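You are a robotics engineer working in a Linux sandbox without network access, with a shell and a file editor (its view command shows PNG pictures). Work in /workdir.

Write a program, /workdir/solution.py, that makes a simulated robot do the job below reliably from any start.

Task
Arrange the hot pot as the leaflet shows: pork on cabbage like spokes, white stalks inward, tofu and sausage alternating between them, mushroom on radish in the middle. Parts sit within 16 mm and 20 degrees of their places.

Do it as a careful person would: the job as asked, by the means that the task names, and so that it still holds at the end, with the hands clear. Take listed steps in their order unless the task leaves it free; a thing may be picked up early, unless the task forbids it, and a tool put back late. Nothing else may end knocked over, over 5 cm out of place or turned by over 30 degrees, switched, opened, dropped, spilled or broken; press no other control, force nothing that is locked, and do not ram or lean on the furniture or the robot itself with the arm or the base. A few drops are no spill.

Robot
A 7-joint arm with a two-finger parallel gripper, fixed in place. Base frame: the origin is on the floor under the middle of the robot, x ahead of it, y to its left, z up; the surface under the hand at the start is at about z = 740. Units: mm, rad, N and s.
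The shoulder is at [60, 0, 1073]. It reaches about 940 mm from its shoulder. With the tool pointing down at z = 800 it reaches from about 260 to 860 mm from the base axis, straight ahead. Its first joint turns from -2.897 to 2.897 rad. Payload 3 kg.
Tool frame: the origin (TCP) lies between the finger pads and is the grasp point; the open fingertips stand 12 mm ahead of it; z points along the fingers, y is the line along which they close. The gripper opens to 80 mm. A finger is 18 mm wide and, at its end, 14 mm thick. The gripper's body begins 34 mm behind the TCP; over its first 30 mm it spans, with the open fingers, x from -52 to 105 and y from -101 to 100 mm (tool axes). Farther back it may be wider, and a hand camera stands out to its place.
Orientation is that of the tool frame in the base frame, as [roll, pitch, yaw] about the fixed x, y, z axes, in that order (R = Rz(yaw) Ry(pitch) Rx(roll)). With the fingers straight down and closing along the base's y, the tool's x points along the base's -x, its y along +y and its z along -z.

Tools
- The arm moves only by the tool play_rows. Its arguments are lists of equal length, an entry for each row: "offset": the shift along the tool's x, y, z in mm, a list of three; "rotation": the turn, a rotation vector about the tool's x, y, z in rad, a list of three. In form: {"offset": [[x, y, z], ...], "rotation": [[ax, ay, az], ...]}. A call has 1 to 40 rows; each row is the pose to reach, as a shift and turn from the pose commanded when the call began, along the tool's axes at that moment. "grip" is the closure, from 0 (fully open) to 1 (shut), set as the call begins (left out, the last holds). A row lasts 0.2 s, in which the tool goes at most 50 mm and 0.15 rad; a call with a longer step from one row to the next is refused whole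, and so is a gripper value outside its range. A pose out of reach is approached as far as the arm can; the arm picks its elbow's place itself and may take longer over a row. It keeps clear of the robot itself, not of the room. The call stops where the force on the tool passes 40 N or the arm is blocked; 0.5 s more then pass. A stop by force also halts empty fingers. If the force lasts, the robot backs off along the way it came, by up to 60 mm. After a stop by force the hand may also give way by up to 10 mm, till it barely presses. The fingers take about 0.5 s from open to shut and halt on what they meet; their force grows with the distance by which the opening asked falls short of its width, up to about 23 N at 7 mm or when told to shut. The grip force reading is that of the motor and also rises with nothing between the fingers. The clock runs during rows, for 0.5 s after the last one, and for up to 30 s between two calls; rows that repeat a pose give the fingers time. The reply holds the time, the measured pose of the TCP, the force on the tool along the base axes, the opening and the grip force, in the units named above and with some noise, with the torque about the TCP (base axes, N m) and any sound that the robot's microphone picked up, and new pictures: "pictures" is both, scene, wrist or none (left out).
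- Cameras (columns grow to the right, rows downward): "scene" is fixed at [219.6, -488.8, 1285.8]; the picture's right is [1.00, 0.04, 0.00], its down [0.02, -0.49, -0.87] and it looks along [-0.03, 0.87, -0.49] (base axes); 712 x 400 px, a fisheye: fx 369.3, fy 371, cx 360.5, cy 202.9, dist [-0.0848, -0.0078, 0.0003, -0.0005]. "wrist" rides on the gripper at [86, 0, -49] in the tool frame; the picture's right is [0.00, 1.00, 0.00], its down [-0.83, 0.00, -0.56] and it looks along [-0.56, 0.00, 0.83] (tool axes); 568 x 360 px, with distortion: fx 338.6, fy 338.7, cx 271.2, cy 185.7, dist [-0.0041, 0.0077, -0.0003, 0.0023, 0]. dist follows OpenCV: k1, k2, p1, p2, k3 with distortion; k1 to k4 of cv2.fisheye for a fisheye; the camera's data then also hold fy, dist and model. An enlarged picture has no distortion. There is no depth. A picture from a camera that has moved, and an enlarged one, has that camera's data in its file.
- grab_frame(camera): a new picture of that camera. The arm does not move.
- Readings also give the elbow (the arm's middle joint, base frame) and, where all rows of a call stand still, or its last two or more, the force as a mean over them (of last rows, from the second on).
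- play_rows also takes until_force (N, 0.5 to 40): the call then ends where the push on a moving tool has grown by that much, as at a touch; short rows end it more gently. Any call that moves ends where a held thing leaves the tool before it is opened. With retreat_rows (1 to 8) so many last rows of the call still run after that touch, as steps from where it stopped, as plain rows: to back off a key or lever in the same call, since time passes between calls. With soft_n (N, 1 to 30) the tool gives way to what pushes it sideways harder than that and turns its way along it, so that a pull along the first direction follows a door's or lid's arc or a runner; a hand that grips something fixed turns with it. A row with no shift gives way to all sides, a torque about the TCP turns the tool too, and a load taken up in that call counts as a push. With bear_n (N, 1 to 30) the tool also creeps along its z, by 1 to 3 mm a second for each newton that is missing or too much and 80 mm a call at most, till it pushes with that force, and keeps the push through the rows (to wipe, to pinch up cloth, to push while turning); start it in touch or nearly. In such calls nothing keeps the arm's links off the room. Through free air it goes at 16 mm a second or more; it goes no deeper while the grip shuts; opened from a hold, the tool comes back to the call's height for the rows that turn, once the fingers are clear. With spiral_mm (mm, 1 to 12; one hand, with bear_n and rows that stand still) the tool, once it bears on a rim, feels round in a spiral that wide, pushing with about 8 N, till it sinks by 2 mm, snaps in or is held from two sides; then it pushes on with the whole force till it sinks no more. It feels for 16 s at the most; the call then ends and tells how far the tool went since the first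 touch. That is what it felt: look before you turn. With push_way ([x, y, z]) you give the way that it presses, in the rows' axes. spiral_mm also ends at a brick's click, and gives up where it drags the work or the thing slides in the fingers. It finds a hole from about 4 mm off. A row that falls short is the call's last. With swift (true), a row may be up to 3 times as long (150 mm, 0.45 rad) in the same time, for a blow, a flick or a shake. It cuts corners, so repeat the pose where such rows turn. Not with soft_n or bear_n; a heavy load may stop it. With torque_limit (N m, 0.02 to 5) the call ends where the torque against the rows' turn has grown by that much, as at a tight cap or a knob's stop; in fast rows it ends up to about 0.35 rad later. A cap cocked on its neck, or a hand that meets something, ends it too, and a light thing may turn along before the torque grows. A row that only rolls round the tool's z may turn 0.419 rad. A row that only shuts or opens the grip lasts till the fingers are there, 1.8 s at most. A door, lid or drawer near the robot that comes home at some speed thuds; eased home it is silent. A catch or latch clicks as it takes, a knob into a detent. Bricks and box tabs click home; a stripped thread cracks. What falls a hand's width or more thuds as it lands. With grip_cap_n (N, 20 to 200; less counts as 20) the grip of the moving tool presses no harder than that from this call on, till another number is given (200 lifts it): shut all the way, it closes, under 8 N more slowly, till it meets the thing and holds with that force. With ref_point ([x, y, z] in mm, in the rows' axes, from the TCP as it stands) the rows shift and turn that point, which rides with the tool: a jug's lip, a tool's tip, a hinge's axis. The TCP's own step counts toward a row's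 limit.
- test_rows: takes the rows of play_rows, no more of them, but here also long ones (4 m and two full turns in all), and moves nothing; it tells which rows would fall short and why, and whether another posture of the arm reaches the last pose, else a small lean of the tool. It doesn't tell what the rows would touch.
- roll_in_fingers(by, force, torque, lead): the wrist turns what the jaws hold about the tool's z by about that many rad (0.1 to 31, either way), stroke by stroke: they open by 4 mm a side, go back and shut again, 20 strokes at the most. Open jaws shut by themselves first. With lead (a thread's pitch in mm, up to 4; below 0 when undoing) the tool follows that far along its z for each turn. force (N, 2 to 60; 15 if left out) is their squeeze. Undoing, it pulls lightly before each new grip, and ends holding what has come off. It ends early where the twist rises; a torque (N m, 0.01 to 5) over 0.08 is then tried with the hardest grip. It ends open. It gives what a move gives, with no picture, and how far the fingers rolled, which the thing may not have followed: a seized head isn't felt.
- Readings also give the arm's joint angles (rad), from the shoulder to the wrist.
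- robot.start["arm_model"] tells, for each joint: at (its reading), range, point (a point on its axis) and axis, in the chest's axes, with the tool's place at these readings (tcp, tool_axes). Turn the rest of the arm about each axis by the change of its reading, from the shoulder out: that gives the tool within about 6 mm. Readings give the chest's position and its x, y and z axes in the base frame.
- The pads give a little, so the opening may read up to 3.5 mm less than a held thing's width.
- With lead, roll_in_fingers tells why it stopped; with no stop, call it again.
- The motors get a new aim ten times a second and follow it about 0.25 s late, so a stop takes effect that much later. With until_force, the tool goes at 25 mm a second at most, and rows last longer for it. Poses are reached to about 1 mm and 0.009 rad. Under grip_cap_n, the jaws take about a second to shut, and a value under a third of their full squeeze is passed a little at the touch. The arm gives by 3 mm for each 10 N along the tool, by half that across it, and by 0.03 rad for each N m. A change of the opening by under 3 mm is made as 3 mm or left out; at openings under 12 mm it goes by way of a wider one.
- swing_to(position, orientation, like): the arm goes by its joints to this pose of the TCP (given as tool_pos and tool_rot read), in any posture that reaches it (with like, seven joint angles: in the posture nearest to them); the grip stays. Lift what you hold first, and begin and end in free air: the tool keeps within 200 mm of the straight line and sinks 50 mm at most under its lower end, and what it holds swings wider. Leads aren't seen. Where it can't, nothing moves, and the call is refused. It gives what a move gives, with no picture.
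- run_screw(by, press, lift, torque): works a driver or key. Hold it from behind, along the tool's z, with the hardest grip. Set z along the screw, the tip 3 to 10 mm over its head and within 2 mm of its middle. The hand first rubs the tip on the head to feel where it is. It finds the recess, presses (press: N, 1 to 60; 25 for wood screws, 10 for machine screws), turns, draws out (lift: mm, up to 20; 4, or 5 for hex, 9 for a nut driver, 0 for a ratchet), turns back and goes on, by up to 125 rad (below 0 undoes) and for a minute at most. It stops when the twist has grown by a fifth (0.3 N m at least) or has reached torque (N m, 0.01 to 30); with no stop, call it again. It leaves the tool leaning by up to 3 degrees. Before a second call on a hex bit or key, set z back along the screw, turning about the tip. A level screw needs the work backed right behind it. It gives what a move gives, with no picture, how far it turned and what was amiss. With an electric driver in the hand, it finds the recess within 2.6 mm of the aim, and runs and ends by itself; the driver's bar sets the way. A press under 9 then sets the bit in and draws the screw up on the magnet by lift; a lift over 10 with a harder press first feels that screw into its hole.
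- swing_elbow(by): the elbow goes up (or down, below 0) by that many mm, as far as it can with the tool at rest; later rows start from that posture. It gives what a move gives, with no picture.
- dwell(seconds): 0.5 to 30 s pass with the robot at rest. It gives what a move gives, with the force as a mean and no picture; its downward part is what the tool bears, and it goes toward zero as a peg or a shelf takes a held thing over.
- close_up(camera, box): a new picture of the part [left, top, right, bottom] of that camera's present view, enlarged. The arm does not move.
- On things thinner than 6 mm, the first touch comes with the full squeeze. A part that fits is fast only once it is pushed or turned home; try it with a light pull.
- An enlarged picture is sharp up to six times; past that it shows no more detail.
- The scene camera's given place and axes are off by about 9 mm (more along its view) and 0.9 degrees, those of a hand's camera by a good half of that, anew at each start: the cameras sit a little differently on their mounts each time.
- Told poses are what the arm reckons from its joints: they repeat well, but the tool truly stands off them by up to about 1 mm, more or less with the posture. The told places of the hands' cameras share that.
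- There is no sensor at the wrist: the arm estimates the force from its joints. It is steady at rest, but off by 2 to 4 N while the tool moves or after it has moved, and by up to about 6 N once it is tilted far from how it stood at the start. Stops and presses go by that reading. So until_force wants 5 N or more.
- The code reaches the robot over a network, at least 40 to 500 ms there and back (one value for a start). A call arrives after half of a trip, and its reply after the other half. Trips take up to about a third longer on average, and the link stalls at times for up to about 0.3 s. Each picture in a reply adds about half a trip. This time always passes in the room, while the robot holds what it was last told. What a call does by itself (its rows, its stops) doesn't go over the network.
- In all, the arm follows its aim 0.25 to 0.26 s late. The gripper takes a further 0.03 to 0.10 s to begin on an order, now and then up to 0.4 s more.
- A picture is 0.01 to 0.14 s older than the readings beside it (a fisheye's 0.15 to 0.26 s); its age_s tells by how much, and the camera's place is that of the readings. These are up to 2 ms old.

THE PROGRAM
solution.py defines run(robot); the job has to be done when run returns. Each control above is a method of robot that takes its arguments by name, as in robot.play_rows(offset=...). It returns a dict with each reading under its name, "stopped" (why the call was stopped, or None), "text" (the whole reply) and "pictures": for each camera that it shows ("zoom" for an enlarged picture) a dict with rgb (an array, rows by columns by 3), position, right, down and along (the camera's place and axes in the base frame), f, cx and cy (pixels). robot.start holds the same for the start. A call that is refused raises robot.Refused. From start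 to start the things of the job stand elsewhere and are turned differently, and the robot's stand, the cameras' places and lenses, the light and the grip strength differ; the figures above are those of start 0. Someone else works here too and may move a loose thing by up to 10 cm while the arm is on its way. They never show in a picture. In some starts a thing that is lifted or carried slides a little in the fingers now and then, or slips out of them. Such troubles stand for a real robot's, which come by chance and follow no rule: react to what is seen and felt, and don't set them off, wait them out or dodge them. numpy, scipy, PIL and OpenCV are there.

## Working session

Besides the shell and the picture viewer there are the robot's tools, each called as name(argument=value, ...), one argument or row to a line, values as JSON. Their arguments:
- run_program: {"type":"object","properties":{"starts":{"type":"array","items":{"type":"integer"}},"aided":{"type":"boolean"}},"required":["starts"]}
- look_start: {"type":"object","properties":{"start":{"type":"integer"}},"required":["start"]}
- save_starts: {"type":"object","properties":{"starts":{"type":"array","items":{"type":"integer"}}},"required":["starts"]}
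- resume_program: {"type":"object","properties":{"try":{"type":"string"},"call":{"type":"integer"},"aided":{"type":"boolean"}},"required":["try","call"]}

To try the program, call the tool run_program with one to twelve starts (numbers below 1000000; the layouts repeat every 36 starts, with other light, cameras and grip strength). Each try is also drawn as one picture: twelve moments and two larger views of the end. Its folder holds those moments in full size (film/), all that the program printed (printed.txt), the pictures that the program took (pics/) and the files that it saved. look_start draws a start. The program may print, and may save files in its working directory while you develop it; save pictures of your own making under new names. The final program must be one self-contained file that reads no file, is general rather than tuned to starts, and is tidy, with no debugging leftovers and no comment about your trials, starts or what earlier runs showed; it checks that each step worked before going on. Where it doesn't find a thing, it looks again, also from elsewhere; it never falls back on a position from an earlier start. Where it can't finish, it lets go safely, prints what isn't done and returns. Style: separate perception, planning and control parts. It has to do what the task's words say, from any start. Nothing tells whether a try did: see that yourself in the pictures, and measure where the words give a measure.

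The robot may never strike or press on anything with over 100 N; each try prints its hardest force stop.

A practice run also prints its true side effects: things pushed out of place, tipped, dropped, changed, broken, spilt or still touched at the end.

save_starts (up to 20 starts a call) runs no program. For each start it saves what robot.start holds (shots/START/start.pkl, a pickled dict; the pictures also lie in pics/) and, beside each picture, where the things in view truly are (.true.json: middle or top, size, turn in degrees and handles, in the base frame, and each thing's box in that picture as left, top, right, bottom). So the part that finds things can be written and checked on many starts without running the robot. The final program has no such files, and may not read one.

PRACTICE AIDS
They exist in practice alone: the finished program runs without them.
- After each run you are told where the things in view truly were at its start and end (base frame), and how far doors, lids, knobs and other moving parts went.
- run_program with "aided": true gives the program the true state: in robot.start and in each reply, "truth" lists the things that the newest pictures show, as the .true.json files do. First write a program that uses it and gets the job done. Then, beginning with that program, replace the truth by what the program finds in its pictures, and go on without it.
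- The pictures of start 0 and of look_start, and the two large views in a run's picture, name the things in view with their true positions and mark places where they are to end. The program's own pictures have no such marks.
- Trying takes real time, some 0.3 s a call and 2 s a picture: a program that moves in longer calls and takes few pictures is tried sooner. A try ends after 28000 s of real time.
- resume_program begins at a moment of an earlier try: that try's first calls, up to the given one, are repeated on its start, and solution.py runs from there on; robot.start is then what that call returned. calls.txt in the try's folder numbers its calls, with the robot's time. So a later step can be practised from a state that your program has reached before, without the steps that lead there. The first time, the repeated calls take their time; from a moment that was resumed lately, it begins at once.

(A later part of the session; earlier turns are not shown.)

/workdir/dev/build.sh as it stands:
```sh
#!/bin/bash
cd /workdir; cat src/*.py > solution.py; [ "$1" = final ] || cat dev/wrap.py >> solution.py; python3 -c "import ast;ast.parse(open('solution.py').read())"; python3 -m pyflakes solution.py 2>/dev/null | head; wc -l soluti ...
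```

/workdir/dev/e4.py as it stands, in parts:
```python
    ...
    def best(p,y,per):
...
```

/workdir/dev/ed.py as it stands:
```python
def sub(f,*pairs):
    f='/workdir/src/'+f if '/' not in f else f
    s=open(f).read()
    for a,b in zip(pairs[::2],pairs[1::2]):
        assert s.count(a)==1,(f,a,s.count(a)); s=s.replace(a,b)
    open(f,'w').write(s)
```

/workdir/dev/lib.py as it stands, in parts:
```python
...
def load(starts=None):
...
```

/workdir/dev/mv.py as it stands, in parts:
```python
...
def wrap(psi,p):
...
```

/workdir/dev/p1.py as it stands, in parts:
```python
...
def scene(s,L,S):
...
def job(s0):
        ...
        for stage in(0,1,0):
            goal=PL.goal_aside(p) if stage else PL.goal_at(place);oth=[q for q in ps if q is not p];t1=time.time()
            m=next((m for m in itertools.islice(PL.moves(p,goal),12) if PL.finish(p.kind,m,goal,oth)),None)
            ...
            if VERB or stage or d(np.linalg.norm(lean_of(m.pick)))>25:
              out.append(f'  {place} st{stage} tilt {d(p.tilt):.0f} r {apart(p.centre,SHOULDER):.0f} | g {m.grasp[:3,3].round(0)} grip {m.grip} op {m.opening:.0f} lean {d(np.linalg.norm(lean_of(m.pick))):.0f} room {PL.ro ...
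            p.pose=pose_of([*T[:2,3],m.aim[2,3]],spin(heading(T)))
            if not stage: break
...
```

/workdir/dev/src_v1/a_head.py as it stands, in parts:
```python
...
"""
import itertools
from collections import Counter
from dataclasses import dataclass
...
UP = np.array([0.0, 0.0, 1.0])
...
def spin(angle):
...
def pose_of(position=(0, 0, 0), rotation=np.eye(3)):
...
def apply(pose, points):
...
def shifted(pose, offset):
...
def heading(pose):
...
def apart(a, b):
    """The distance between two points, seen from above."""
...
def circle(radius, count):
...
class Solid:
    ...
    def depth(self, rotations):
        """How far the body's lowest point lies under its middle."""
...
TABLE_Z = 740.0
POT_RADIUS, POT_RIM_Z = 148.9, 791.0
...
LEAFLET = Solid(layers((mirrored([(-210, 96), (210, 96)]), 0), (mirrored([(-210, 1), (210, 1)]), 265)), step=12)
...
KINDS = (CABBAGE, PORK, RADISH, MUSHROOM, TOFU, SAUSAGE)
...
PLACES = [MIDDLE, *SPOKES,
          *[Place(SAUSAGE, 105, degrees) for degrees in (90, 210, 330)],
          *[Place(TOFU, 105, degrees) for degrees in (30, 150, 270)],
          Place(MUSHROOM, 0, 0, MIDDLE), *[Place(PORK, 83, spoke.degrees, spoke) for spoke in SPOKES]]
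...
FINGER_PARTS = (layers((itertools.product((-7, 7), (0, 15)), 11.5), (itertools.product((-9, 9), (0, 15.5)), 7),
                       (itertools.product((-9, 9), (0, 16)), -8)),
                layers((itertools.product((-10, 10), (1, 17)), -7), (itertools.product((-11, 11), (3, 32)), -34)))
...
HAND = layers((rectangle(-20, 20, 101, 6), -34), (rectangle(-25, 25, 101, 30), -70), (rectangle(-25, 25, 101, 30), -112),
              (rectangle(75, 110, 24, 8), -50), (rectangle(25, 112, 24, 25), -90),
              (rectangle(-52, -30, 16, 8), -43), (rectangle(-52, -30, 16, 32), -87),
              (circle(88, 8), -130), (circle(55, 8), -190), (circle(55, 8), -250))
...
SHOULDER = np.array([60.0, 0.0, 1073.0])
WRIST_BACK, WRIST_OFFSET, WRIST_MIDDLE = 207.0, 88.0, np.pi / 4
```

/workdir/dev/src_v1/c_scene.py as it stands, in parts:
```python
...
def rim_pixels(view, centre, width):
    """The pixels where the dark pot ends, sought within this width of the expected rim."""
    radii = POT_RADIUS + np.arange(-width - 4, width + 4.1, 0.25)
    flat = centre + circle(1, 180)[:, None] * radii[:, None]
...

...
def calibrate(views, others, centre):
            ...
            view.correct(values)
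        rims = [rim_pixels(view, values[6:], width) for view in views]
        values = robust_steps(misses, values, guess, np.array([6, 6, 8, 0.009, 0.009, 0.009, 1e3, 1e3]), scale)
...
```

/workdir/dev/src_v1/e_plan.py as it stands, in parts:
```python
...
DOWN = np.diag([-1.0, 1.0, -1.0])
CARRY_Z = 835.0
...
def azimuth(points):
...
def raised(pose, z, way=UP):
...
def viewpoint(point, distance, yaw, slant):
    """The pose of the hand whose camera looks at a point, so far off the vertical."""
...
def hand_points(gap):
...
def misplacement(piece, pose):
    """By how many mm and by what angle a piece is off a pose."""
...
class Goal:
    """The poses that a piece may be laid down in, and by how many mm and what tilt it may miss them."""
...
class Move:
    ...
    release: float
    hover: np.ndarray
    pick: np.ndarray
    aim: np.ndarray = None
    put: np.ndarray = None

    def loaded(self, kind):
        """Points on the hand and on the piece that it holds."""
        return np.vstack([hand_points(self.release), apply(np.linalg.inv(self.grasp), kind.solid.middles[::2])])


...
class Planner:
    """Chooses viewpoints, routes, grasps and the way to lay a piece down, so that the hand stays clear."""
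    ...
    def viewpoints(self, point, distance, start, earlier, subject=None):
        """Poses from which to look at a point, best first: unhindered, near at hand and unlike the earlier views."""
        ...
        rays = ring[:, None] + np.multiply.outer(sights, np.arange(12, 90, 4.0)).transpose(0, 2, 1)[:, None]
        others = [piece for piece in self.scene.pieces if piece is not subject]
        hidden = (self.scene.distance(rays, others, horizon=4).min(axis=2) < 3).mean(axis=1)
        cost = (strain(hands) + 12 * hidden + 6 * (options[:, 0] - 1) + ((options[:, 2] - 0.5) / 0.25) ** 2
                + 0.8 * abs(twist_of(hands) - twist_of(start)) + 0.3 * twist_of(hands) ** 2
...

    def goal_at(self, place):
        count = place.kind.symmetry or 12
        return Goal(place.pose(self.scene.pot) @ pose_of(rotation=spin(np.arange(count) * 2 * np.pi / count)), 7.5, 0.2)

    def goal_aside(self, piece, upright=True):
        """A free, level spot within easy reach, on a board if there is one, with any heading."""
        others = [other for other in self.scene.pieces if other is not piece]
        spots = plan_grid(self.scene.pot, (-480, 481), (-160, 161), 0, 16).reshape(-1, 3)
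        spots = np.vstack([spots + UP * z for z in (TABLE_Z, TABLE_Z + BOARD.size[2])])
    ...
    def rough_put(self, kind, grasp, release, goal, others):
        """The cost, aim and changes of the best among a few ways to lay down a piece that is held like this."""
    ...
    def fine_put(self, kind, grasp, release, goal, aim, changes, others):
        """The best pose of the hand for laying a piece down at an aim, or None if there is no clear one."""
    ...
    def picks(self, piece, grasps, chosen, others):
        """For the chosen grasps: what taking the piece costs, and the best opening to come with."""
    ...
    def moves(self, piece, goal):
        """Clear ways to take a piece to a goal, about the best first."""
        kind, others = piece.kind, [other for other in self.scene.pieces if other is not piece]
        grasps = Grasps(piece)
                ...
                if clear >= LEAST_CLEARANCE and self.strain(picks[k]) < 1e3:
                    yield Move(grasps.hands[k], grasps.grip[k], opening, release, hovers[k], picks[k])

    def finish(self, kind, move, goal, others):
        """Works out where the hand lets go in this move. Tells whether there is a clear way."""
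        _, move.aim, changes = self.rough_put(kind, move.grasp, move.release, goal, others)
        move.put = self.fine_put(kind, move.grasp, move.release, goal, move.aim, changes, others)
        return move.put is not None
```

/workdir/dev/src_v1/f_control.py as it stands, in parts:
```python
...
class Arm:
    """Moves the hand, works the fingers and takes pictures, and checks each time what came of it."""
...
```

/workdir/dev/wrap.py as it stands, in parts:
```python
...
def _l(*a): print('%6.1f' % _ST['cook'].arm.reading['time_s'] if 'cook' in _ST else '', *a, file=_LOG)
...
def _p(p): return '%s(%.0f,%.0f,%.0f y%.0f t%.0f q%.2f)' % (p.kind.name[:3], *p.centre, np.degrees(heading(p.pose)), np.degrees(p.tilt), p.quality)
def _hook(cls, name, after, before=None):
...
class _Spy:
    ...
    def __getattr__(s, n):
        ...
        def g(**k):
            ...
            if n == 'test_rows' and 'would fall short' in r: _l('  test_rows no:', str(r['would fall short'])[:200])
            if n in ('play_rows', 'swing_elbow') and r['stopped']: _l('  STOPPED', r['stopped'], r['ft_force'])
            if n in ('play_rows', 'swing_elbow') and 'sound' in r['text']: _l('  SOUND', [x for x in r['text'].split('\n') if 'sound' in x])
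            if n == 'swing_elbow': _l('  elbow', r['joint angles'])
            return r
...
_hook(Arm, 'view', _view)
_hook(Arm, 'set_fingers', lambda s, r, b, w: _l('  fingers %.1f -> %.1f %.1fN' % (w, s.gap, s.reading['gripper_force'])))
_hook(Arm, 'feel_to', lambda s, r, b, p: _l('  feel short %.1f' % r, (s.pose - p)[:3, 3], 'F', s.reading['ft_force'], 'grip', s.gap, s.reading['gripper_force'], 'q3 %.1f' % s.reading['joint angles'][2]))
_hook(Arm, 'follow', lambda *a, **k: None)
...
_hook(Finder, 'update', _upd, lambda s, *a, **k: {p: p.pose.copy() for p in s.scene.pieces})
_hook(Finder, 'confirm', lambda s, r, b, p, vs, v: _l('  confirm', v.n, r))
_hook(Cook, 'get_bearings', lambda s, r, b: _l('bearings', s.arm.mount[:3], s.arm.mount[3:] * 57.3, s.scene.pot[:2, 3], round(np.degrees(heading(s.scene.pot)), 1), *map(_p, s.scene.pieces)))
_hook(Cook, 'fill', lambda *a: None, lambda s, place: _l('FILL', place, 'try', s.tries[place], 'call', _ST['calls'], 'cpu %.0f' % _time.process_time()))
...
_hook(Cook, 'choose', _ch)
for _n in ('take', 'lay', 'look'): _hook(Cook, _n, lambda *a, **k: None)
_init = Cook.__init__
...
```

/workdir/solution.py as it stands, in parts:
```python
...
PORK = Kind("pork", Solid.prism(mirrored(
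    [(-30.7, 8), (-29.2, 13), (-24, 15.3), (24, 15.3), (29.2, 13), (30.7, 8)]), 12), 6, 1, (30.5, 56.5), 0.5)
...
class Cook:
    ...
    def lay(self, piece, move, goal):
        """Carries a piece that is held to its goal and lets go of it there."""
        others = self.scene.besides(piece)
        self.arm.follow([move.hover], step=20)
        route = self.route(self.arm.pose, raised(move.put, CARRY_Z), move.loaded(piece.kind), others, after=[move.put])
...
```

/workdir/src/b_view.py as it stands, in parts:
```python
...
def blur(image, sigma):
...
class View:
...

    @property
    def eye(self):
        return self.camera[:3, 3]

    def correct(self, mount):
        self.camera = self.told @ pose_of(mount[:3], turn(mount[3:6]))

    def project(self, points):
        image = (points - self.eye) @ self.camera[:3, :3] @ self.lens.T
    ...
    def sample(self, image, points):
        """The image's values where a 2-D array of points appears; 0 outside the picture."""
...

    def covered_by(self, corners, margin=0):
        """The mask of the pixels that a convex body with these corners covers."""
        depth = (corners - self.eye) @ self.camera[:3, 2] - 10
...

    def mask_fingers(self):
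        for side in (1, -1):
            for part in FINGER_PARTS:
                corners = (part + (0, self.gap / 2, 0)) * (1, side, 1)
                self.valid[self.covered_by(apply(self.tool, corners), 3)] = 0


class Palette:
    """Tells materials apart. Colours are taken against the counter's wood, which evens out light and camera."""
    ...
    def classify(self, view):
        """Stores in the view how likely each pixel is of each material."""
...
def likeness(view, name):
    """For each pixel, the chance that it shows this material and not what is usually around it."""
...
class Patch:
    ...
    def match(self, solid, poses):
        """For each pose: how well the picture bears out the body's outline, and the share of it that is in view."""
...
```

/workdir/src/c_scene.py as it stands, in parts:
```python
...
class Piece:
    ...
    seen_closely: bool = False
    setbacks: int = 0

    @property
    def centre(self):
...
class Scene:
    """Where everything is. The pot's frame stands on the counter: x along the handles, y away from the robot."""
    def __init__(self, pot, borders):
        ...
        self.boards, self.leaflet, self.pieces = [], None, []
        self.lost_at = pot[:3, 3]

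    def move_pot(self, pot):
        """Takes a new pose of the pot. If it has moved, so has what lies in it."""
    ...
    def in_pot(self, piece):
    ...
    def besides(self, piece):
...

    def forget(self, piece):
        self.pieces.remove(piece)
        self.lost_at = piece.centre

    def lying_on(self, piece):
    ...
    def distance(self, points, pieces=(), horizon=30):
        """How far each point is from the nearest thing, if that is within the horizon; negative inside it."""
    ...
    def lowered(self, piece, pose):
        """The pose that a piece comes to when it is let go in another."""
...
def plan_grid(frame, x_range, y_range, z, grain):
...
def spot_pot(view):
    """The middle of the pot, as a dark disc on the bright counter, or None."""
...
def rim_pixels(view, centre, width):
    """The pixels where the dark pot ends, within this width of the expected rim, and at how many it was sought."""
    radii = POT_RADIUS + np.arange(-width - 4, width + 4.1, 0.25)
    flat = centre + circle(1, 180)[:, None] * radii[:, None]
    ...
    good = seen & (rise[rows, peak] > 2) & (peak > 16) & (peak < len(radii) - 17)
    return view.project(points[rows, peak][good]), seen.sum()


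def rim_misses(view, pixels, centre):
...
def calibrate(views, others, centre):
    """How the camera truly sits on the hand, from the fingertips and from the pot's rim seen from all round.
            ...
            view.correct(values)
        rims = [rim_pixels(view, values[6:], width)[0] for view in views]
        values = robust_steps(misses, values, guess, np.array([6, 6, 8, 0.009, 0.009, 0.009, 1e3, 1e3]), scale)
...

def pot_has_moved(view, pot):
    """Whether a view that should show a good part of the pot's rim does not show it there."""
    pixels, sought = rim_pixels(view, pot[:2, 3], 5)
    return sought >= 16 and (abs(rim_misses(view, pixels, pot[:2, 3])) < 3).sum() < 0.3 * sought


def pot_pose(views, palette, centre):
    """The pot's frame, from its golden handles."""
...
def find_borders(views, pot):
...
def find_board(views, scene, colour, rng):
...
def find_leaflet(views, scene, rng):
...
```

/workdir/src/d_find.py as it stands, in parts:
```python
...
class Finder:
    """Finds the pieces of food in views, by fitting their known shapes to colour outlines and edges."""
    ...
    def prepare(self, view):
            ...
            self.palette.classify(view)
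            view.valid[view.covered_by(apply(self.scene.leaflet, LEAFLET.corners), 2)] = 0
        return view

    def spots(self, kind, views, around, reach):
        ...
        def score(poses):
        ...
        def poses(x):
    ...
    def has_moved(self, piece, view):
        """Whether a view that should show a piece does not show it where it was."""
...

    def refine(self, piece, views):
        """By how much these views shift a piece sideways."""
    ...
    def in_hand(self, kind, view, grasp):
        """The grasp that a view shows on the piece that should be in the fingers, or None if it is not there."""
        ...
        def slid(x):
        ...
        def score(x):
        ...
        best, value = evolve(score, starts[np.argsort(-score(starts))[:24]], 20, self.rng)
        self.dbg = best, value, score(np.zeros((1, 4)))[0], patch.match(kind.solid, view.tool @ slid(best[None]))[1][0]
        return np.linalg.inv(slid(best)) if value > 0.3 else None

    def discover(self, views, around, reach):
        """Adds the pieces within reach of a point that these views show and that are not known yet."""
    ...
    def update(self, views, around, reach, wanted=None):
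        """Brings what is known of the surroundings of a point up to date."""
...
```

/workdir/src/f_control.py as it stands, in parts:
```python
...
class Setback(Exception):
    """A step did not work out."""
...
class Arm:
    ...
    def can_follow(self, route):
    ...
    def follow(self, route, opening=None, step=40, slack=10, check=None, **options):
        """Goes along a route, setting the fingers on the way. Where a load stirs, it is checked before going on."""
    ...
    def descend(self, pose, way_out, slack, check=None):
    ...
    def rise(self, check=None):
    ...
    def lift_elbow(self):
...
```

```bash
cd /workdir; export OMP_NUM_THREADS=1 OPENBLAS_NUM_THREADS=1
python3 - <<'E'
import sys;sys.path.insert(0,'dev')
from ed import sub
sub('c_scene.py','''    """The pixels where the dark pot ends, within this width of the expected rim, and at how many it was sought."""
''','''    """The pixels where the dark pot ends, sought within this width of the expected rim."""
''',
'''    return view.project(points[rows, peak][good]), seen.sum()
''','''    return view.project(points[rows, peak][good])
''',
'''values[6:], width)[0] for view''','''values[6:], width) for view''',
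'''def pot_has_moved(view, pot):
    """Whether a view that should show a good part of the pot's rim does not show it there."""
    pixels, sought = rim_pixels(view, pot[:2, 3], 5)
    return sought >= 16 and (abs(rim_misses(view, pixels, pot[:2, 3])) < 3).sum() < 0.3 * sought


''','')
sub('d_find.py','''    def refine(self, piece, views):''','''    def pot_has_moved(self, view):
        """Whether a view that should show a part of the pot's far rim does not show it there."""
        outward = np.column_stack([circle(1, 120), np.zeros(120)])
        middle = np.array([*self.scene.pot[:2, 3], POT_RIM_Z])
        points = middle + np.multiply.outer(POT_RADIUS + np.array([-7, 7]), outward)
        seen = self.prepare(view).sample(view.valid, points).all(axis=0)
        seen &= np.sum((points[0] - view.eye) * outward, axis=1) > 0
        inside, outside = view.sample(blur(likeness(view, "pot"), 1.5), points)
        return seen.sum() >= 8 and np.mean((inside - outside)[seen] > 0.3) < 0.4

    def refine(self, piece, views):''',
'''        self.dbg = best, value, score(np.zeros((1, 4)))[0], patch.match(kind.solid, view.tool @ slid(best[None]))[1][0]
        return np.linalg.inv(slid(best)) if value > 0.3 else None
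''','''        if value < 0.33:
            return None
        return np.linalg.inv(slid(best)) if np.linalg.norm(best[:3]) > 4 or abs(best[3]) > 0.3 else grasp
''')
sub('e_plan.py','''    hover: np.ndarray
    pick: np.ndarray
    aim: np.ndarray = None
    put: np.ndarray = None
''','''    pick: np.ndarray
    way_out: np.ndarray
    put: np.ndarray = None

    @property
    def hover(self):
        return raised(self.pick, CARRY_Z, self.way_out)
''',
'''opening, release, hovers[k], picks[k])''','''opening, release, picks[k], grasps.way[k])''',
'''        _, move.aim, changes = self.rough_put(kind, move.grasp, move.release, goal, others)
        move.put = self.fine_put(kind, move.grasp, move.release, goal, move.aim, changes, others)
''','''        _, aim, changes = self.rough_put(kind, move.grasp, move.release, goal, others)
        move.put = self.fine_put(kind, move.grasp, move.release, goal, aim, changes, others)
''',
'''    def goal_at(self, place):
        count = place.kind.symmetry or 12
        return Goal(place.pose(self.scene.pot) @ pose_of(rotation=spin(np.arange(count) * 2 * np.pi / count)), 7.5, 0.2)
''','''    def goal_at(self, place, base):
        """The goal of a place, drawn part of the way toward where the piece under it lies."""
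        pose, count = place.pose(self.scene.pot), place.kind.symmetry or 12
        if base:
            top = base.centre + UP * base.kind.solid.depth(base.pose)
            pose = shifted(pose, (top - pose[:3, 3] + UP * place.kind.solid.size[2] / 2) * (0.4, 0.4, 1))
        return Goal(pose @ pose_of(rotation=spin(np.arange(count) * 2 * np.pi / count)), 7.5, 0.2)
''',
'''        others = [other for other in self.scene.pieces if other is not piece]
        spots = plan_grid(self.scene.pot,''','''        others = self.scene.besides(piece)
        spots = plan_grid(self.scene.counter,''',
'''        others = [piece for piece in self.scene.pieces if piece is not subject]
        hidden = (self.scene.distance(rays, others, horizon=4).min(axis=2) < 3).mean(axis=1)
''','''        hidden = (self.scene.distance(rays, self.scene.besides(subject), horizon=4).min(axis=2) < 3).mean(axis=1)
''',
'''piece.kind, [other for other in self.scene.pieces if other is not piece]''','''piece.kind, self.scene.besides(piece)''')
sub('c_scene.py','''    setbacks: int = 0
''','''    setbacks: int = 0
    times_aside: int = 0
''')
sub('dev/p1.py',"PL.goal_at(place)","PL.goal_at(place,None)","m.aim[:3,3]","goal.poses[0][:3,3]","m.aim[2,3]","goal.poses[0][2,3]")
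E
cat > src/g_job.py <<'E'


# ======================================================================================================
# The job
# ======================================================================================================

MOST_TRIES = 12
MOST_SEARCHES = 10
MOST_SURVEYS = 8
HIGH_Z = 1080.0


class Cook:
    """Fills the leaflet's places in its order. Every step starts from what was last seen, so mishaps are mended."""

    def __init__(self, robot):
        self.arm = Arm(robot)
        self.scene = self.finder = self.planner = None
        self.needs_survey = True
        self.surveys = self.searches = 0
        self.tries = Counter()

    # -------------------------------------------------------------------------------------------- looking

    def view_from_above(self, point, distance, yaw, slant):
        """A view from so high up that nothing on the counter is in the way."""
        self.arm.follow([viewpoint(np.asarray(point, float), distance, yaw, slant)], 80, slack=60)
        return self.arm.view()

    def find_pot(self):
        """The pot's middle and four views of it from all round."""
        ahead = azimuth(self.arm.pose[:3, 3])
        for bearing in ahead + np.array([0, -0.5, -1.0, 0.5, -1.5, 1.0]):
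            point = SHOULDER * (1, 1, 0) + (500 * np.cos(bearing), 500 * np.sin(bearing), 765)
            centre = spot_pot(self.view_from_above(point, 480, bearing, 0.49))
            if centre is not None:
                centre = spot_pot(self.view_from_above((*centre, 770), 430, azimuth(centre), 0.18))
            if centre is not None:
                return centre, [self.view_from_above((*centre, 770), 435, azimuth(centre) + yaw, slant)
                                for yaw, slant in ((-1.3, 0.52), (0, 0.18), (1.5, 0.52), (3.1, 0.26))]
        raise Setback("the pot is not to be seen")

    def survey(self):
        """Finds the pot, the camera's true place on the hand, the furniture and the food."""
        self.surveys += 1
        if self.scene:
            self.stand_back()
        self.arm.follow([raised(self.arm.pose, HIGH_Z + 40)], 80)
        self.arm.mount, mount = None, self.arm.mount
        try:
            centre, pot_views = self.find_pot()
            counter = self.scene.counter if self.scene else pot_pose(pot_views, Palette(pot_views), centre)
            others = [self.view_from_above(apply(counter, [(x, y, 15)])[0], 430, heading(counter) + np.pi / 2, slant)
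                      for x, y, slant in ((350, -90, 0.26), (350, 100, 0.52), (0, 200, 0.52),
                                          (-350, 100, 0.52), (-350, -90, 0.26))]
            calibration = calibrate(pot_views, others, centre)
            if calibration is None:
                raise Setback("the views of the pot do not agree")
            mount, centre = calibration
        finally:
            self.arm.mount = mount
        views = pot_views + others
        for view in views:
            view.correct(mount)
            view.mask_fingers()
        palette = Palette(views)
        for view in views:
            palette.classify(view)
        pot = pot_pose(pot_views, palette, centre)
        self.scene = self.scene or Scene(pot, find_borders(views, pot))
        self.scene.move_pot(pot)
        self.finder, self.planner = Finder(self.scene, palette), Planner(self.scene)
        self.finder.find_furniture(views)
        self.finder.discover(views, self.scene.counter[:3, 3], (640, 400))
        self.needs_survey = False

    def route(self, start, goal, points, pieces, before=(), after=()):
        """A clear route that the arm can follow, with what comes before and after it, or None."""
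        routes = itertools.islice(self.planner.routes(start, goal, points, pieces), 2)
        return next((route for route in routes if self.arm.can_follow([*before, *route, *after])), None)

    def stand_back(self):
        """Takes the hand high above the pot, and the elbow up."""
        self.arm.rise()
        middle = self.scene.pot[:3, 3]
        goal = pose_of([*middle[:2], HIGH_Z], spin(azimuth(middle) + WRIST_MIDDLE) @ DOWN)
        route = self.route(self.arm.pose, goal, hand_points(80), self.scene.pieces)
        self.arm.follow(route or [raised(self.arm.pose, HIGH_Z), goal], 80, slack=60)
        if self.arm.elbow_sags:
            self.arm.lift_elbow()

    def watch_pot(self, view):
        if self.surveys < MOST_SURVEYS and self.finder.pot_has_moved(view):
            self.needs_survey = True
            raise Setback("the pot has moved")

    def watch_pieces(self, view, around, pieces):
        for piece in pieces:
            if apart(piece.centre, around) < 90 and self.finder.has_moved(piece, view):
                piece.seen_closely = False
                self.scene.doubted.append(piece)
                raise Setback(f"a piece of {piece.kind.name} has moved")

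    def look(self, point, distance, reach, wanted=None):
        """Looks at a point from two sides and takes in what is around it."""
        views = []
        for _ in range(2):
            hands = self.planner.viewpoints(point, distance, self.arm.pose, views, wanted)[:24]
            routes = (self.route(self.arm.pose, hand, hand_points(80), self.scene.pieces) for hand in hands)
            route = next((route for route in routes if route), None)
            if route is None:
                self.stand_back()
                raise Setback("there is no place to look from")
            self.arm.follow(route, 80)
            views.append(self.arm.view())
            self.watch_pot(views[-1])
        self.finder.update(views, point, reach, wanted)
        return views

    def inspect(self, piece):
        return self.look(piece.centre, 220, 80, piece)

    def search(self):
        """Looks for missing pieces where one was last seen, and then all over the counter."""
        self.searches += 1
        start = np.array([*self.scene.lost_at[:2], TABLE_Z + 15])
        points = apply(self.scene.counter, list(itertools.product((-450, -240, 0, 240, 450), (-100, 100), [15])))
        for point in [start, *sorted(points, key=lambda point: apart(point, start))]:
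            if self.scene.incomplete:
                self.look(point, 330, 170)
        self.scene.sought = True

    # ------------------------------------------------------------------------------------------- carrying

    def choose(self, piece, goal):
        """The best move that the arm can make all through, with the route to its beginning, or None."""
        self.planner.refused = []
        others, start = self.scene.besides(piece), self.arm.pose
        for move in itertools.islice(self.planner.moves(piece, goal), 25):
            if not self.planner.finish(piece.kind, move, goal, others):
                continue
            route = self.route(start, move.hover, hand_points(80), self.scene.pieces, after=[move.pick, move.hover])
            if route is None:
                self.planner.refused.append(move.pick)
            elif self.route(move.hover, raised(move.put, CARRY_Z), move.loaded(piece.kind), others, route, [move.put]):
                return move, route
            else:
                self.planner.refused.append(move.put)
        return None

    def check_load(self, piece, move):
        """Makes sure that a piece is in the fingers and notes how it lies there. Returns the view without it."""
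        view = self.arm.view()
        grasp = self.finder.in_hand(piece.kind, view, move.grasp)
        if grasp is None and not self.arm.squeezes:
            self.let_go(piece, move)
            raise Setback(f"the {piece.kind.name} has slipped out")
        if grasp is not None:
            move.grasp = grasp
        view.mask(apply(view.tool @ np.linalg.inv(move.grasp), piece.kind.solid.corners), 10)
        return view

    def take(self, piece, move):
        self.arm.descend(move.pick, move.way_out, slack=4)
        self.arm.set_fingers(move.grip)
        if not self.arm.squeezes:
            self.arm.set_fingers(move.release)
            self.arm.set_fingers(move.grip - 1.5)
        if not self.arm.squeezes:
            self.let_go(piece, move)
            raise Setback(f"the fingers closed on no {piece.kind.name}")

    def bring(self, piece, move, goal):
        """Lifts a piece that is held and brings it down to its goal."""
        others, planned = self.scene.besides(piece), move.grasp
        check = functools.partial(self.check_load, piece, move)
        self.arm.rise(check)
        route = self.route(self.arm.pose, raised(move.put, CARRY_Z), move.loaded(piece.kind), others, after=[move.put])
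        if route is None:
            raise Setback(f"there is no way on with the {piece.kind.name}")
        self.arm.follow(route, check=check)
        view = check()
        self.watch_pot(view)
        self.watch_pieces(view, move.put[:3, 3], others)
        if move.grasp is not planned:
            if not (self.planner.finish(piece.kind, move, goal, others)
                    and self.arm.can_follow([raised(move.put, CARRY_Z), move.put])):
                raise Setback(f"the {piece.kind.name} has slid too far in the fingers")
            self.arm.follow([raised(move.put, CARRY_Z)], check=check)
        self.arm.descend(move.put, UP, slack=7, check=check)

    def bring_back(self, piece, move):
        """Brings a piece that is held back down to where it lay."""
        check = functools.partial(self.check_load, piece, move)
        self.arm.rise(check)
        move.pick = shifted(piece.pose @ move.grasp, UP)
        routes = self.planner.routes(self.arm.pose, move.hover, move.loaded(piece.kind), self.scene.besides(piece))
        self.arm.follow(next(routes, [move.hover]), check=check)
        self.arm.descend(move.pick, move.way_out, slack=np.inf, check=check)

    def let_go(self, piece, move):
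        if self.arm.asked < move.release:
            self.arm.set_fingers(move.release)
            piece.pose = self.scene.lowered(piece, self.arm.pose @ np.linalg.inv(move.grasp))
            self.scene.doubted.append(piece)

    def carry(self, piece, goal, views):
        """Takes a piece to a goal, after a last look from just above it. Tells whether there was a way to try."""
        choice = self.choose(piece, goal)
        if choice is None:
            return False
        move, route = choice
        self.arm.follow(route, move.opening)
        view = self.arm.view()
        self.watch_pieces(view, piece.centre, self.scene.pieces)
        shift = self.finder.refine(piece, [*views, view])
        move.pick = shifted(move.pick, shift * (np.linalg.norm(shift) < 4))
        try:
            self.take(piece, move)
            self.bring(piece, move, goal)
            piece.setbacks = 0
        except Setback:
            piece.setbacks += 1
            if self.arm.asked < move.release:
                self.bring_back(piece, move)
            raise
        finally:
            self.let_go(piece, move)
            self.arm.rise()
        return True

    def set_aside(self, piece, views):
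        """Lays a piece upright on a free spot or, if it is on its side and that can't be done, as it lies."""
        piece.times_aside += 1
        return any(self.carry(piece, self.planner.goal_aside(piece, upright), views)
                   for upright in (True, False)[:1 + int(piece.tilt > 1)])

    # ------------------------------------------------------------------------------------------- deciding

    def occupant(self, place):
        """The piece that sits rightly at a place, or None. What has been hard to mend may use more of the margin."""
        if place is None or place.base and not self.occupant(place.base):
            return None
        limits = (11, 0.2) if self.tries[place] < 4 else (14.5, 0.31)
        pose = place.pose(self.scene.pot)
        return next((piece for piece in self.scene.pieces
                     if piece.kind is place.kind and np.less(misplacement(piece, pose), limits).all()), None)

    def spare(self, kind):
        settled = [self.occupant(place) for place in PLACES]
        return [piece for piece in self.scene.pieces if piece.kind is kind and piece not in settled]

    def next_place(self):
        return next((place for place in PLACES if not self.occupant(place) and self.tries[place] < MOST_TRIES
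                     and self.spare(place.kind) and (not place.base or self.occupant(place.base))), None)

    def crowding(self, piece, place):
        """The neighbour that most likely leaves the fingers no room: at the piece or, if that lies free, at its place."""
        others, middle = self.scene.besides(piece), place.pose(self.scene.pot)[:3, 3]
        near = [other for other in others if apart(other.centre, piece.centre) < piece.kind.solid.radius + 40]
        if near:
            return min(near, key=lambda other: apart(other.centre, piece.centre) + 20 * other.setbacks)
        homes = {self.occupant(home): home.pose(self.scene.pot) for home in PLACES}
        misses = {other: misplacement(other, homes[other])[0] if other in homes else np.inf
                  for other in others if apart(other.centre, middle) < 75}
        return max((other for other in misses if misses[other] > 6), key=misses.get, default=None)

    def clear_away(self, piece):
        piece = (self.scene.lying_on(piece) + [piece])[0]
        views = self.inspect(piece)
        if piece in self.scene.pieces and not self.set_aside(piece, views):
            piece.setbacks += 1

    def fill(self, place):
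        """Does the next thing that helps to fill a place."""
        self.tries[place] += 1
        pose, base = place.pose(self.scene.pot), self.occupant(place.base)
        piece = min(self.spare(place.kind), key=lambda piece: (
            apart(piece.centre, pose[:3, 3]) + 300 * (piece.setbacks + piece.tilt) - 500 * self.scene.in_pot(piece)))
        in_the_way = self.scene.lying_on(piece) + [
            other for other in self.scene.besides(piece) if other is not base
            and place.kind.solid.distance(pose, apply(other.pose, other.kind.solid.middles) - 4 * UP).min() < 2]
        if in_the_way:
            return self.clear_away(in_the_way[0])
        views = self.inspect(piece)
        if piece not in self.scene.pieces or self.occupant(place):
            return
        if self.carry(piece, self.planner.goal_at(place, base), views):
            return
        piece.setbacks += 1
        if piece.setbacks == 1:
            self.stand_back()
        elif not (piece.times_aside < 3 + 2 * (piece.tilt > 1) and self.set_aside(piece, views)):
            neighbour = self.crowding(piece, place)
            if neighbour:
                self.clear_away(neighbour)

    def step(self):
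        """Does what is due next. Tells whether there was anything."""
        if self.needs_survey and self.surveys < MOST_SURVEYS:
            self.survey()
        elif self.scene is None:
            return False
        elif self.arm.elbow_sags:
            self.stand_back()
        elif self.scene.doubted:
            piece = self.scene.doubted.pop()
            if piece in self.scene.pieces:
                self.inspect(piece)
        elif self.scene.incomplete and self.searches < MOST_SEARCHES and not (self.scene.sought and self.next_place()):
            self.search()
        elif self.next_place():
            self.scene.checked = False
            self.fill(self.next_place())
        elif not self.scene.checked:
            self.look(self.scene.pot[:3, 3] + 25 * UP, 340, 140)
            self.scene.checked = True
        else:
            return False
        return True


def run(robot):
    cook = Cook(robot)
    for _ in range(len(PLACES) * MOST_TRIES * 2):
        try:
            if not cook.step():
                break
        except Setback as setback:
            print(f"Trying again: {setback}.")
    if cook.scene is None:
        print("Not done: nothing was arranged, because the pot was not found.")
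        return
    with contextlib.suppress(Setback):
        cook.stand_back()
    undone = [str(place) for place in PLACES if not cook.occupant(place)]
    print("Not done: " + ", ".join(undone) + "." if undone else "The hot pot is arranged.")
E
python3 - <<'E'
import sys;sys.path.insert(0,'dev')
from ed import sub
sub('a_head.py','import itertools\n','import contextlib\nimport functools\nimport itertools\n')
sub('b_view.py','''    def covered_by(self, corners, margin=0):
        """The mask of the pixels that a convex body with these corners covers."""''','''    def covered_by(self, corners, margin=0):
        """The mask of the pixels that a convex body with these corners covers."""''',
'''    def mask_fingers(self):
        for side in (1, -1):
            for part in FINGER_PARTS:
                corners = (part + (0, self.gap / 2, 0)) * (1, side, 1)
                self.valid[self.covered_by(apply(self.tool, corners), 3)] = 0
''','''    def mask(self, corners, margin):
        self.valid[self.covered_by(corners, margin)] = 0

    def mask_fingers(self):
        for side, part in itertools.product((1, -1), FINGER_PARTS):
            self.mask(apply(self.tool, (part + (0, self.gap / 2, 0)) * (1, side, 1)), 3)
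''')
sub('d_find.py','''            view.valid[view.covered_by(apply(self.scene.leaflet, LEAFLET.corners), 2)] = 0
        return view
''','''            view.mask(apply(self.scene.leaflet, LEAFLET.corners), 2)
        return view

    def find_furniture(self, views):
        self.scene.boards = [find_board(views, self.scene, colour, self.rng) for colour in ("brown", "teal")]
        self.scene.leaflet = find_leaflet(views, self.scene, self.rng)
        for view in views:
            view.mask(apply(self.scene.leaflet, LEAFLET.corners), 2)
''')
sub('c_scene.py','''        self.lost_at = pot[:3, 3]

''','''        self.doubted = []
        self.lost_at, self.sought, self.checked = pot[:3, 3], False, False

''','''    def forget(self, piece):
        self.pieces.remove(piece)
        self.lost_at = piece.centre
''','''    @property
    def incomplete(self):
        return any(map(self.lacking, KINDS))

    def forget(self, piece):
        self.pieces.remove(piece)
        self.lost_at, self.sought = piece.centre, False
''')
s=open('dev/wrap.py').read()
s=s.replace("if n in ('play_rows', 'swing_elbow') and","if n in ('play_rows', 'swing_to') and").replace("if n == 'swing_elbow': _l('  elbow'","if n == 'swing_to': _l('  elbow'")
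s=s.replace("(w, s.gap, ","(w, s.reading['finger_gap'], ")
s=s.replace("_hook(Arm, 'feel_to', lambda s, r, b, p: _l('  feel short %.1f' % r, (s.pose - p)[:3, 3], 'F', s.reading['ft_force'], 'grip', s.gap,","_hook(Arm, 'descend', lambda s, r, b, p, *a, **k: _l('  down', (s.pose - p)[:3, 3], 'F', s.reading['ft_force'], 'grip', s.reading['finger_gap'],")
s=s.replace("_hook(Finder, 'confirm', lambda s, r, b, p, vs, v: _l('  confirm', v.n, r))","_hook(Finder, 'refine', lambda s, r, b, p, vs: np.linalg.norm(r) > 2 and _l('  refine', vs[-1].n, r))\n_hook(Finder, 'in_hand', lambda s, r, b, k, v, g: r is g or _l('  IN HAND', v.n, None if r is None else (np.linalg.inv(r) - np.linalg.inv(g))[:3, 3], _ST['cook'].arm.reading['gripper_force']))")
s=s.replace("_hook(Cook, 'get_bearings'","_hook(Cook, 'survey'").replace("for _n in ('take', 'lay', 'look')","for _n in ('take', 'bring', 'look', 'watch_pot', 'watch_pieces', 'check_load', 'step')")
s+="_hook(Cook, 'bring_back', lambda *a: None, lambda *a: _l('  BRING BACK'))\n_hook(Cook, 'clear_away', lambda *a: None, lambda s, p: _l('  CLEAR', _p(p)))\n"
open('dev/wrap.py','w').write(s)
E
dev/build.sh
```

```text
1772 solution.py
```

```bash
cd /workdir; export OMP_NUM_THREADS=1 OPENBLAS_NUM_THREADS=1
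python3 - <<'E'
import sys;sys.path.insert(0,'dev')
from ed import sub
sub('c_scene.py','''        self.lost_at, self.sought, self.checked = pot[:3, 3], False, False
''','''        self.lost_at = pot[:3, 3]
''','''        self.lost_at, self.sought = piece.centre, False
''','''        self.lost_at = piece.centre

    def doubt(self, piece):
        piece.seen_closely = False
        self.doubted.append(piece)
''','''    times_aside: int = 0
''','''    alarms: int = 0
    times_aside: int = 0
''')
sub('g_job.py','''        self.arm.mount, mount = None, self.arm.mount
        try:
            centre, pot_views = self.find_pot()
            counter = self.scene.counter if self.scene else pot_pose(pot_views, Palette(pot_views), centre)
            others = [self.view_from_above(apply(counter, [(x, y, 15)])[0], 430, heading(counter) + np.pi / 2, slant)
                      for x, y, slant in ((350, -90, 0.26), (350, 100, 0.52), (0, 200, 0.52),
                                          (-350, 100, 0.52), (-350, -90, 0.26))]
            calibration = calibrate(pot_views, others, centre)
            if calibration is None:
                raise Setback("the views of the pot do not agree")
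            mount, centre = calibration
        finally:
            self.arm.mount = mount
        views = pot_views + others
        for view in views:
            view.correct(mount)
''','''        centre, pot_views = self.find_pot()
        counter = self.scene.counter if self.scene else pot_pose(pot_views, Palette(pot_views), centre)
        others = [self.view_from_above(apply(counter, [(x, y, 15)])[0], 430, heading(counter) + np.pi / 2, slant)
                  for x, y, slant in ((350, -90, 0.26), (350, 100, 0.52), (0, 200, 0.52),
                                      (-350, 100, 0.52), (-350, -90, 0.26))]
        calibration = calibrate(pot_views, others, centre)
        if calibration is None:
            raise Setback("the views of the pot do not agree")
        self.arm.mount, centre = calibration
        views = pot_views + others
        for view in views:
            view.correct(self.arm.mount)
''',
'''        self.needs_survey = True
        self.surveys = self''','''        self.needs_survey, self.needs_check = True, True
        self.surveys = self''',
'''            if apart(piece.centre, around) < 90 and self.finder.has_moved(piece, view):
                piece.seen_closely = False
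                self.scene.doubted.append(piece)
''','''            if apart(piece.centre, around) < 90 and piece.alarms < 2 and self.finder.has_moved(piece, view):
                piece.alarms += 1
                self.scene.doubt(piece)
''',
'''        start = np.array([*self.scene.lost_at[:2], TABLE_Z + 15])
''','''        start = self.scene.pot[:3, 3] if self.scene.lost_at is None else self.scene.lost_at
        start = np.array([*start[:2], TABLE_Z + 15])
''',
'''        self.scene.sought = True
''','''        self.scene.lost_at = None
        self.needs_survey = self.scene.incomplete or self.searches % 3 == 0
''',
'''        self.arm.rise(check)
        route = self.route(self.arm.pose, raised''','''        self.arm.rise(check)
        if not self.arm.squeezes:
            check()
        route = self.route(self.arm.pose, raised''',
'''np.linalg.inv(move.grasp))
            self.scene.doubted.append(piece)
''','''np.linalg.inv(move.grasp))
            self.scene.doubt(piece)
''',
'''        elif self.scene.incomplete and self.searches < MOST_SEARCHES and not (self.scene.sought and self.next_place()):
''','''        elif (self.scene.incomplete and self.searches < MOST_SEARCHES
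              and (self.scene.lost_at is not None or not self.next_place())):
''',
'''            self.scene.checked = False
''','''            self.needs_check = True
''','''        elif not self.scene.checked:''','''        elif self.needs_check:''',
'''            self.scene.checked = True
''','''            self.needs_check = False
''')
E
cat > dev/x_grip.py <<'E'


def _run(robot):
    cook = Cook(robot); cook.survey(); S = cook.scene
    odd = robot.start['tool_pos'][1] == _KEY
    names = {}
    plan = _PLANS[0] if _WHICH(S) else _PLANS[1]
    for kind in KINDS:
        for (lengthwise, grip), piece in zip(plan[kind.name], sorted([p for p in S.pieces if p.kind is kind], key=lambda p: p.tilt)):
            try:
                if cook.arm.elbow_sags: cook.stand_back()
                views = cook.inspect(piece)
                goal = Goal(shifted(piece.pose, UP * .5)[None], 7.5, .2)
                move = next((m for m in itertools.islice(cook.planner.moves(piece, goal), 80) if (m.grip > 50) == lengthwise or kind is not PORK), None)
                route = move and cook.route(cook.arm.pose, move.hover, hand_points(80), S.pieces, after=[move.pick])
                if not route: _l('skip', kind.name, grip); continue
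                _l('TEST', _p(piece), lengthwise, grip, move.grasp[:3, 3])
                cook.arm.follow(route, move.opening); cook.arm.descend(move.pick, move.way_out, 4); cook.arm.set_fingers(grip)
                cook.arm.rise(); cook.check_load(piece, move); _l('  up', cook.arm.reading['finger_gap'], cook.arm.reading['gripper_force'])
                cook.arm.descend(shifted(move.pick, UP), move.way_out, 10); cook.let_go(piece, move); cook.arm.rise()
            except Setback: cook.arm.rise()
    cook.stand_back()
_KEY = 0
_WHICH = lambda S: S.pot[1, 3] > 0
_PLANS = [dict(pork=[(0, 29), (1, 55), (0, 28), (1, 53), (0, 27), (1, 51)], cabbage=[(0, 34.5), (0, 32)], tofu=[(0, 29.5), (0, 28.5), (0, 27)], sausage=[(0, 30)], radish=[(0, 52)], mushroom=[(0, 39)]),
          dict(pork=[(0, 28.5), (1, 54), (0, 27.5), (1, 52), (0, 26.5), (1, 49)], cabbage=[(0, 33.5), (0, 30)], tofu=[(0, 30), (0, 29), (0, 28)], sausage=[(0, 28)], radish=[(0, 50)], mushroom=[(0, 37)])]
E
dev/build.sh; cat dev/x_grip.py >> solution.py; python3 - <<'E'
import pickle
SC=pickle.load(open('/workdir/dev/scenes.pkl','rb'))
print({s:v[2]['pot'][:2,3].round().tolist() for s,v in SC.items()})
E
```

```text
1778 solution.py
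{1: [421.0, 356.0], 2: [419.0, 431.0], 3: [452.0, -90.0], 5: [356.0, 429.0], 6: [451.0, -242.0], 7: [518.0, 327.0], 12: [498.0, 216.0], 13: [526.0, 254.0], 14: [453.0, 251.0], 15: [515.0, 385.0], 16: [450.0, -241.0], 17: [470.0, 282.0], 18: [385.0, 325.0], 19: [469.0, 348.0], 20: [459.0, 396.0], 21: [337.0, 413.0]}
```

run_program(
  starts=[2,3],
)

```text
start 2: the program crashed; ended at 460 s after 250 calls; force stops 0; side effects: none; picture: runs/012_start2/film.png
truly, at the start (base frame, mm): shallow pot middle [419.0, 431.0, 765.0], turned -45.0 degrees; cabbage stack middle [-7.0, 636.0, 760.0], turned -41.0 degrees; pork slice middle [478.0, 140.0, 757.0], turned 43.0 degrees; tofu cube middle [681.0, 34.0, 758.0], turned 142.0 degrees; cabbage stack middle [112.0, 590.0, 760.0], turned 43.0 degrees; pork slice middle [601.0, 69.0, 758.0], turned 76.0 degrees; tofu cube middle [687.0, 231.0, 764.0], turned -43.0 degrees; cabbage stack middle [136.0, 488.0, 759.0], turned -176.0 degrees; pork slice middle [625.0, -18.0, 746.0], turned 161.0 degrees; tofu cube middle [739.0, 179.0, 764.0], turned -47.0 degrees; cabbage stack middle [119.0, 789.0, 757.0], turned -93.0 degrees; pork slice middle [576.0, 255.0, 758.0], turned 142.0 degrees; blood sausage slice middle [721.0, 315.0, 762.0], turned -91.0 degrees; cabbage stack middle [80.0, 683.0, 760.0], turned 136.0 degrees; pork slice middle [829.0, 211.0, 758.0], turned -94.0 degrees; blood sausage slice middle [758.0, 240.0, 762.0], turned 37.0 degrees
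truly, at the end (base frame, mm): shallow pot middle [419.0, 431.0, 765.0], turned -45.0 degrees; cabbage stack middle [-7.0, 636.0, 760.0], turned -41.0 degrees; pork slice middle [477.0, 138.0, 756.0], turned 43.0 degrees; tofu cube middle [682.0, 34.0, 758.0], turned 142.0 degrees; cabbage stack middle [111.0, 590.0, 760.0], turned 43.0 degrees; pork slice middle [601.0, 70.0, 758.0], turned 74.0 degrees; tofu cube middle [687.0, 231.0, 764.0], turned -43.0 degrees; cabbage stack middle [136.0, 488.0, 759.0], turned -176.0 degrees; pork slice middle [625.0, -18.0, 746.0], turned 162.0 degrees; tofu cube middle [739.0, 178.0, 764.0], turned -47.0 degrees; cabbage stack middle [119.0, 789.0, 757.0], turned -93.0 degrees; pork slice middle [576.0, 255.0, 758.0], turned 142.0 degrees; blood sausage slice middle [721.0, 315.0, 762.0], turned -91.0 degrees; cabbage stack middle [79.0, 684.0, 760.0], turned 136.0 degrees; pork slice middle [829.0, 212.0, 758.0], turned -93.0 degrees; blood sausage slice middle [759.0, 241.0, 762.0], turned 37.0 degrees
Traceback (most recent call last):
  File "solution.py", line 1775, in run
    _pk.dump(dict(views=_V, mount=c.arm.mount, palette=c.finder.palette.__dict__, scene={k: x for k, x in S.__dict__.items() if k != 'pieces'}, end=_snap()), open('log.pkl', 'wb'))
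    ~~~~~~~~^^^^^^^^^^^^^^^^^^^^^^^^^^^^^^^^^^^^^^^^^^^^^^^^^^^^^^^^^^^^^^^^^^^^^^^^^^^^^^^^^^^^^^^^^^^^^^^^^^^^^^^^^^^^^^^^^^^^^^^^^^^^^^^^^^^^^^^^^^^^^^^^^^^^^^^^^^^^^^^^^^^^^^^^
_pickle.PicklingError: Can't pickle <class '<run_path>.Piece'>: import of module '<run_path>' failed

start 3: the program crashed; ended at 600 s after 269 calls; force stops 0; side effects: none; picture: runs/012_start3/film.png
truly, at the start (base frame, mm): shallow pot middle [452.0, -89.0, 765.0], turned -90.0 degrees; cabbage stack middle [321.0, 362.0, 760.0], turned 20.0 degrees; pork slice middle [276.0, -327.0, 754.0], turned -51.0 degrees; tofu cube middle [292.0, -571.0, 756.0], turned 85.0 degrees; cabbage stack middle [345.0, 260.0, 760.0], turned -27.0 degrees; pork slice middle [298.0, -423.0, 758.0], turned 52.0 degrees; tofu cube middle [510.0, -401.0, 764.0], turned -171.0 degrees; cabbage stack middle [329.0, 176.0, 760.0], turned -6.0 degrees; pork slice middle [392.0, -526.0, 758.0], turned -137.0 degrees; tofu cube middle [565.0, -556.0, 759.0], turned 163.0 degrees; cabbage stack middle [436.0, 353.0, 760.0], turned -47.0 degrees; pork slice middle [430.0, -348.0, 758.0], turned 1.0 degrees; blood sausage slice middle [650.0, -457.0, 750.0], turned -103.0 degrees; cabbage stack middle [443.0, 244.0, 760.0], turned -4.0 degrees; pork slice middle [426.0, -411.0, 758.0], turned -7.0 degrees; blood sausage slice middle [626.0, -517.0, 750.0], turned 149.0 degrees
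truly, at the end (base frame, mm): shallow pot middle [452.0, -89.0, 765.0], turned -90.0 degrees; cabbage stack middle [321.0, 362.0, 760.0], turned 20.0 degrees; pork slice middle [276.0, -326.0, 754.0], turned -50.0 degrees; tofu cube middle [292.0, -571.0, 756.0], turned -6.0 degrees; cabbage stack middle [345.0, 260.0, 760.0], turned -27.0 degrees; pork slice middle [299.0, -424.0, 758.0], turned 50.0 degrees; tofu cube middle [510.0, -401.0, 764.0], turned -171.0 degrees; cabbage stack middle [329.0, 176.0, 760.0], turned -6.0 degrees; pork slice middle [392.0, -526.0, 758.0], turned -139.0 degrees; tofu cube middle [565.0, -556.0, 758.0], turned 166.0 degrees; cabbage stack middle [436.0, 352.0, 760.0], turned -47.0 degrees; pork slice middle [429.0, -348.0, 758.0], turned 0.0 degrees; blood sausage slice middle [650.0, -457.0, 750.0], turned -103.0 degrees; cabbage stack middle [443.0, 244.0, 760.0], turned -4.0 degrees; pork slice middle [426.0, -411.0, 758.0], turned -9.0 degrees; blood sausage slice middle [626.0, -517.0, 750.0], turned 149.0 degrees
Traceback (most recent call last):
  File "solution.py", line 1775, in run
    _pk.dump(dict(views=_V, mount=c.arm.mount, palette=c.finder.palette.__dict__, scene={k: x for k, x in S.__dict__.items() if k != 'pieces'}, end=_snap()), open('log.pkl', 'wb'))
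    ~~~~~~~~^^^^^^^^^^^^^^^^^^^^^^^^^^^^^^^^^^^^^^^^^^^^^^^^^^^^^^^^^^^^^^^^^^^^^^^^^^^^^^^^^^^^^^^^^^^^^^^^^^^^^^^^^^^^^^^^^^^^^^^^^^^^^^^^^^^^^^^^^^^^^^^^^^^^^^^^^^^^^^^^^^^^^^^^
_pickle.PicklingError: Can't pickle <class '<run_path>.Piece'>: import of module '<run_path>' failed
```

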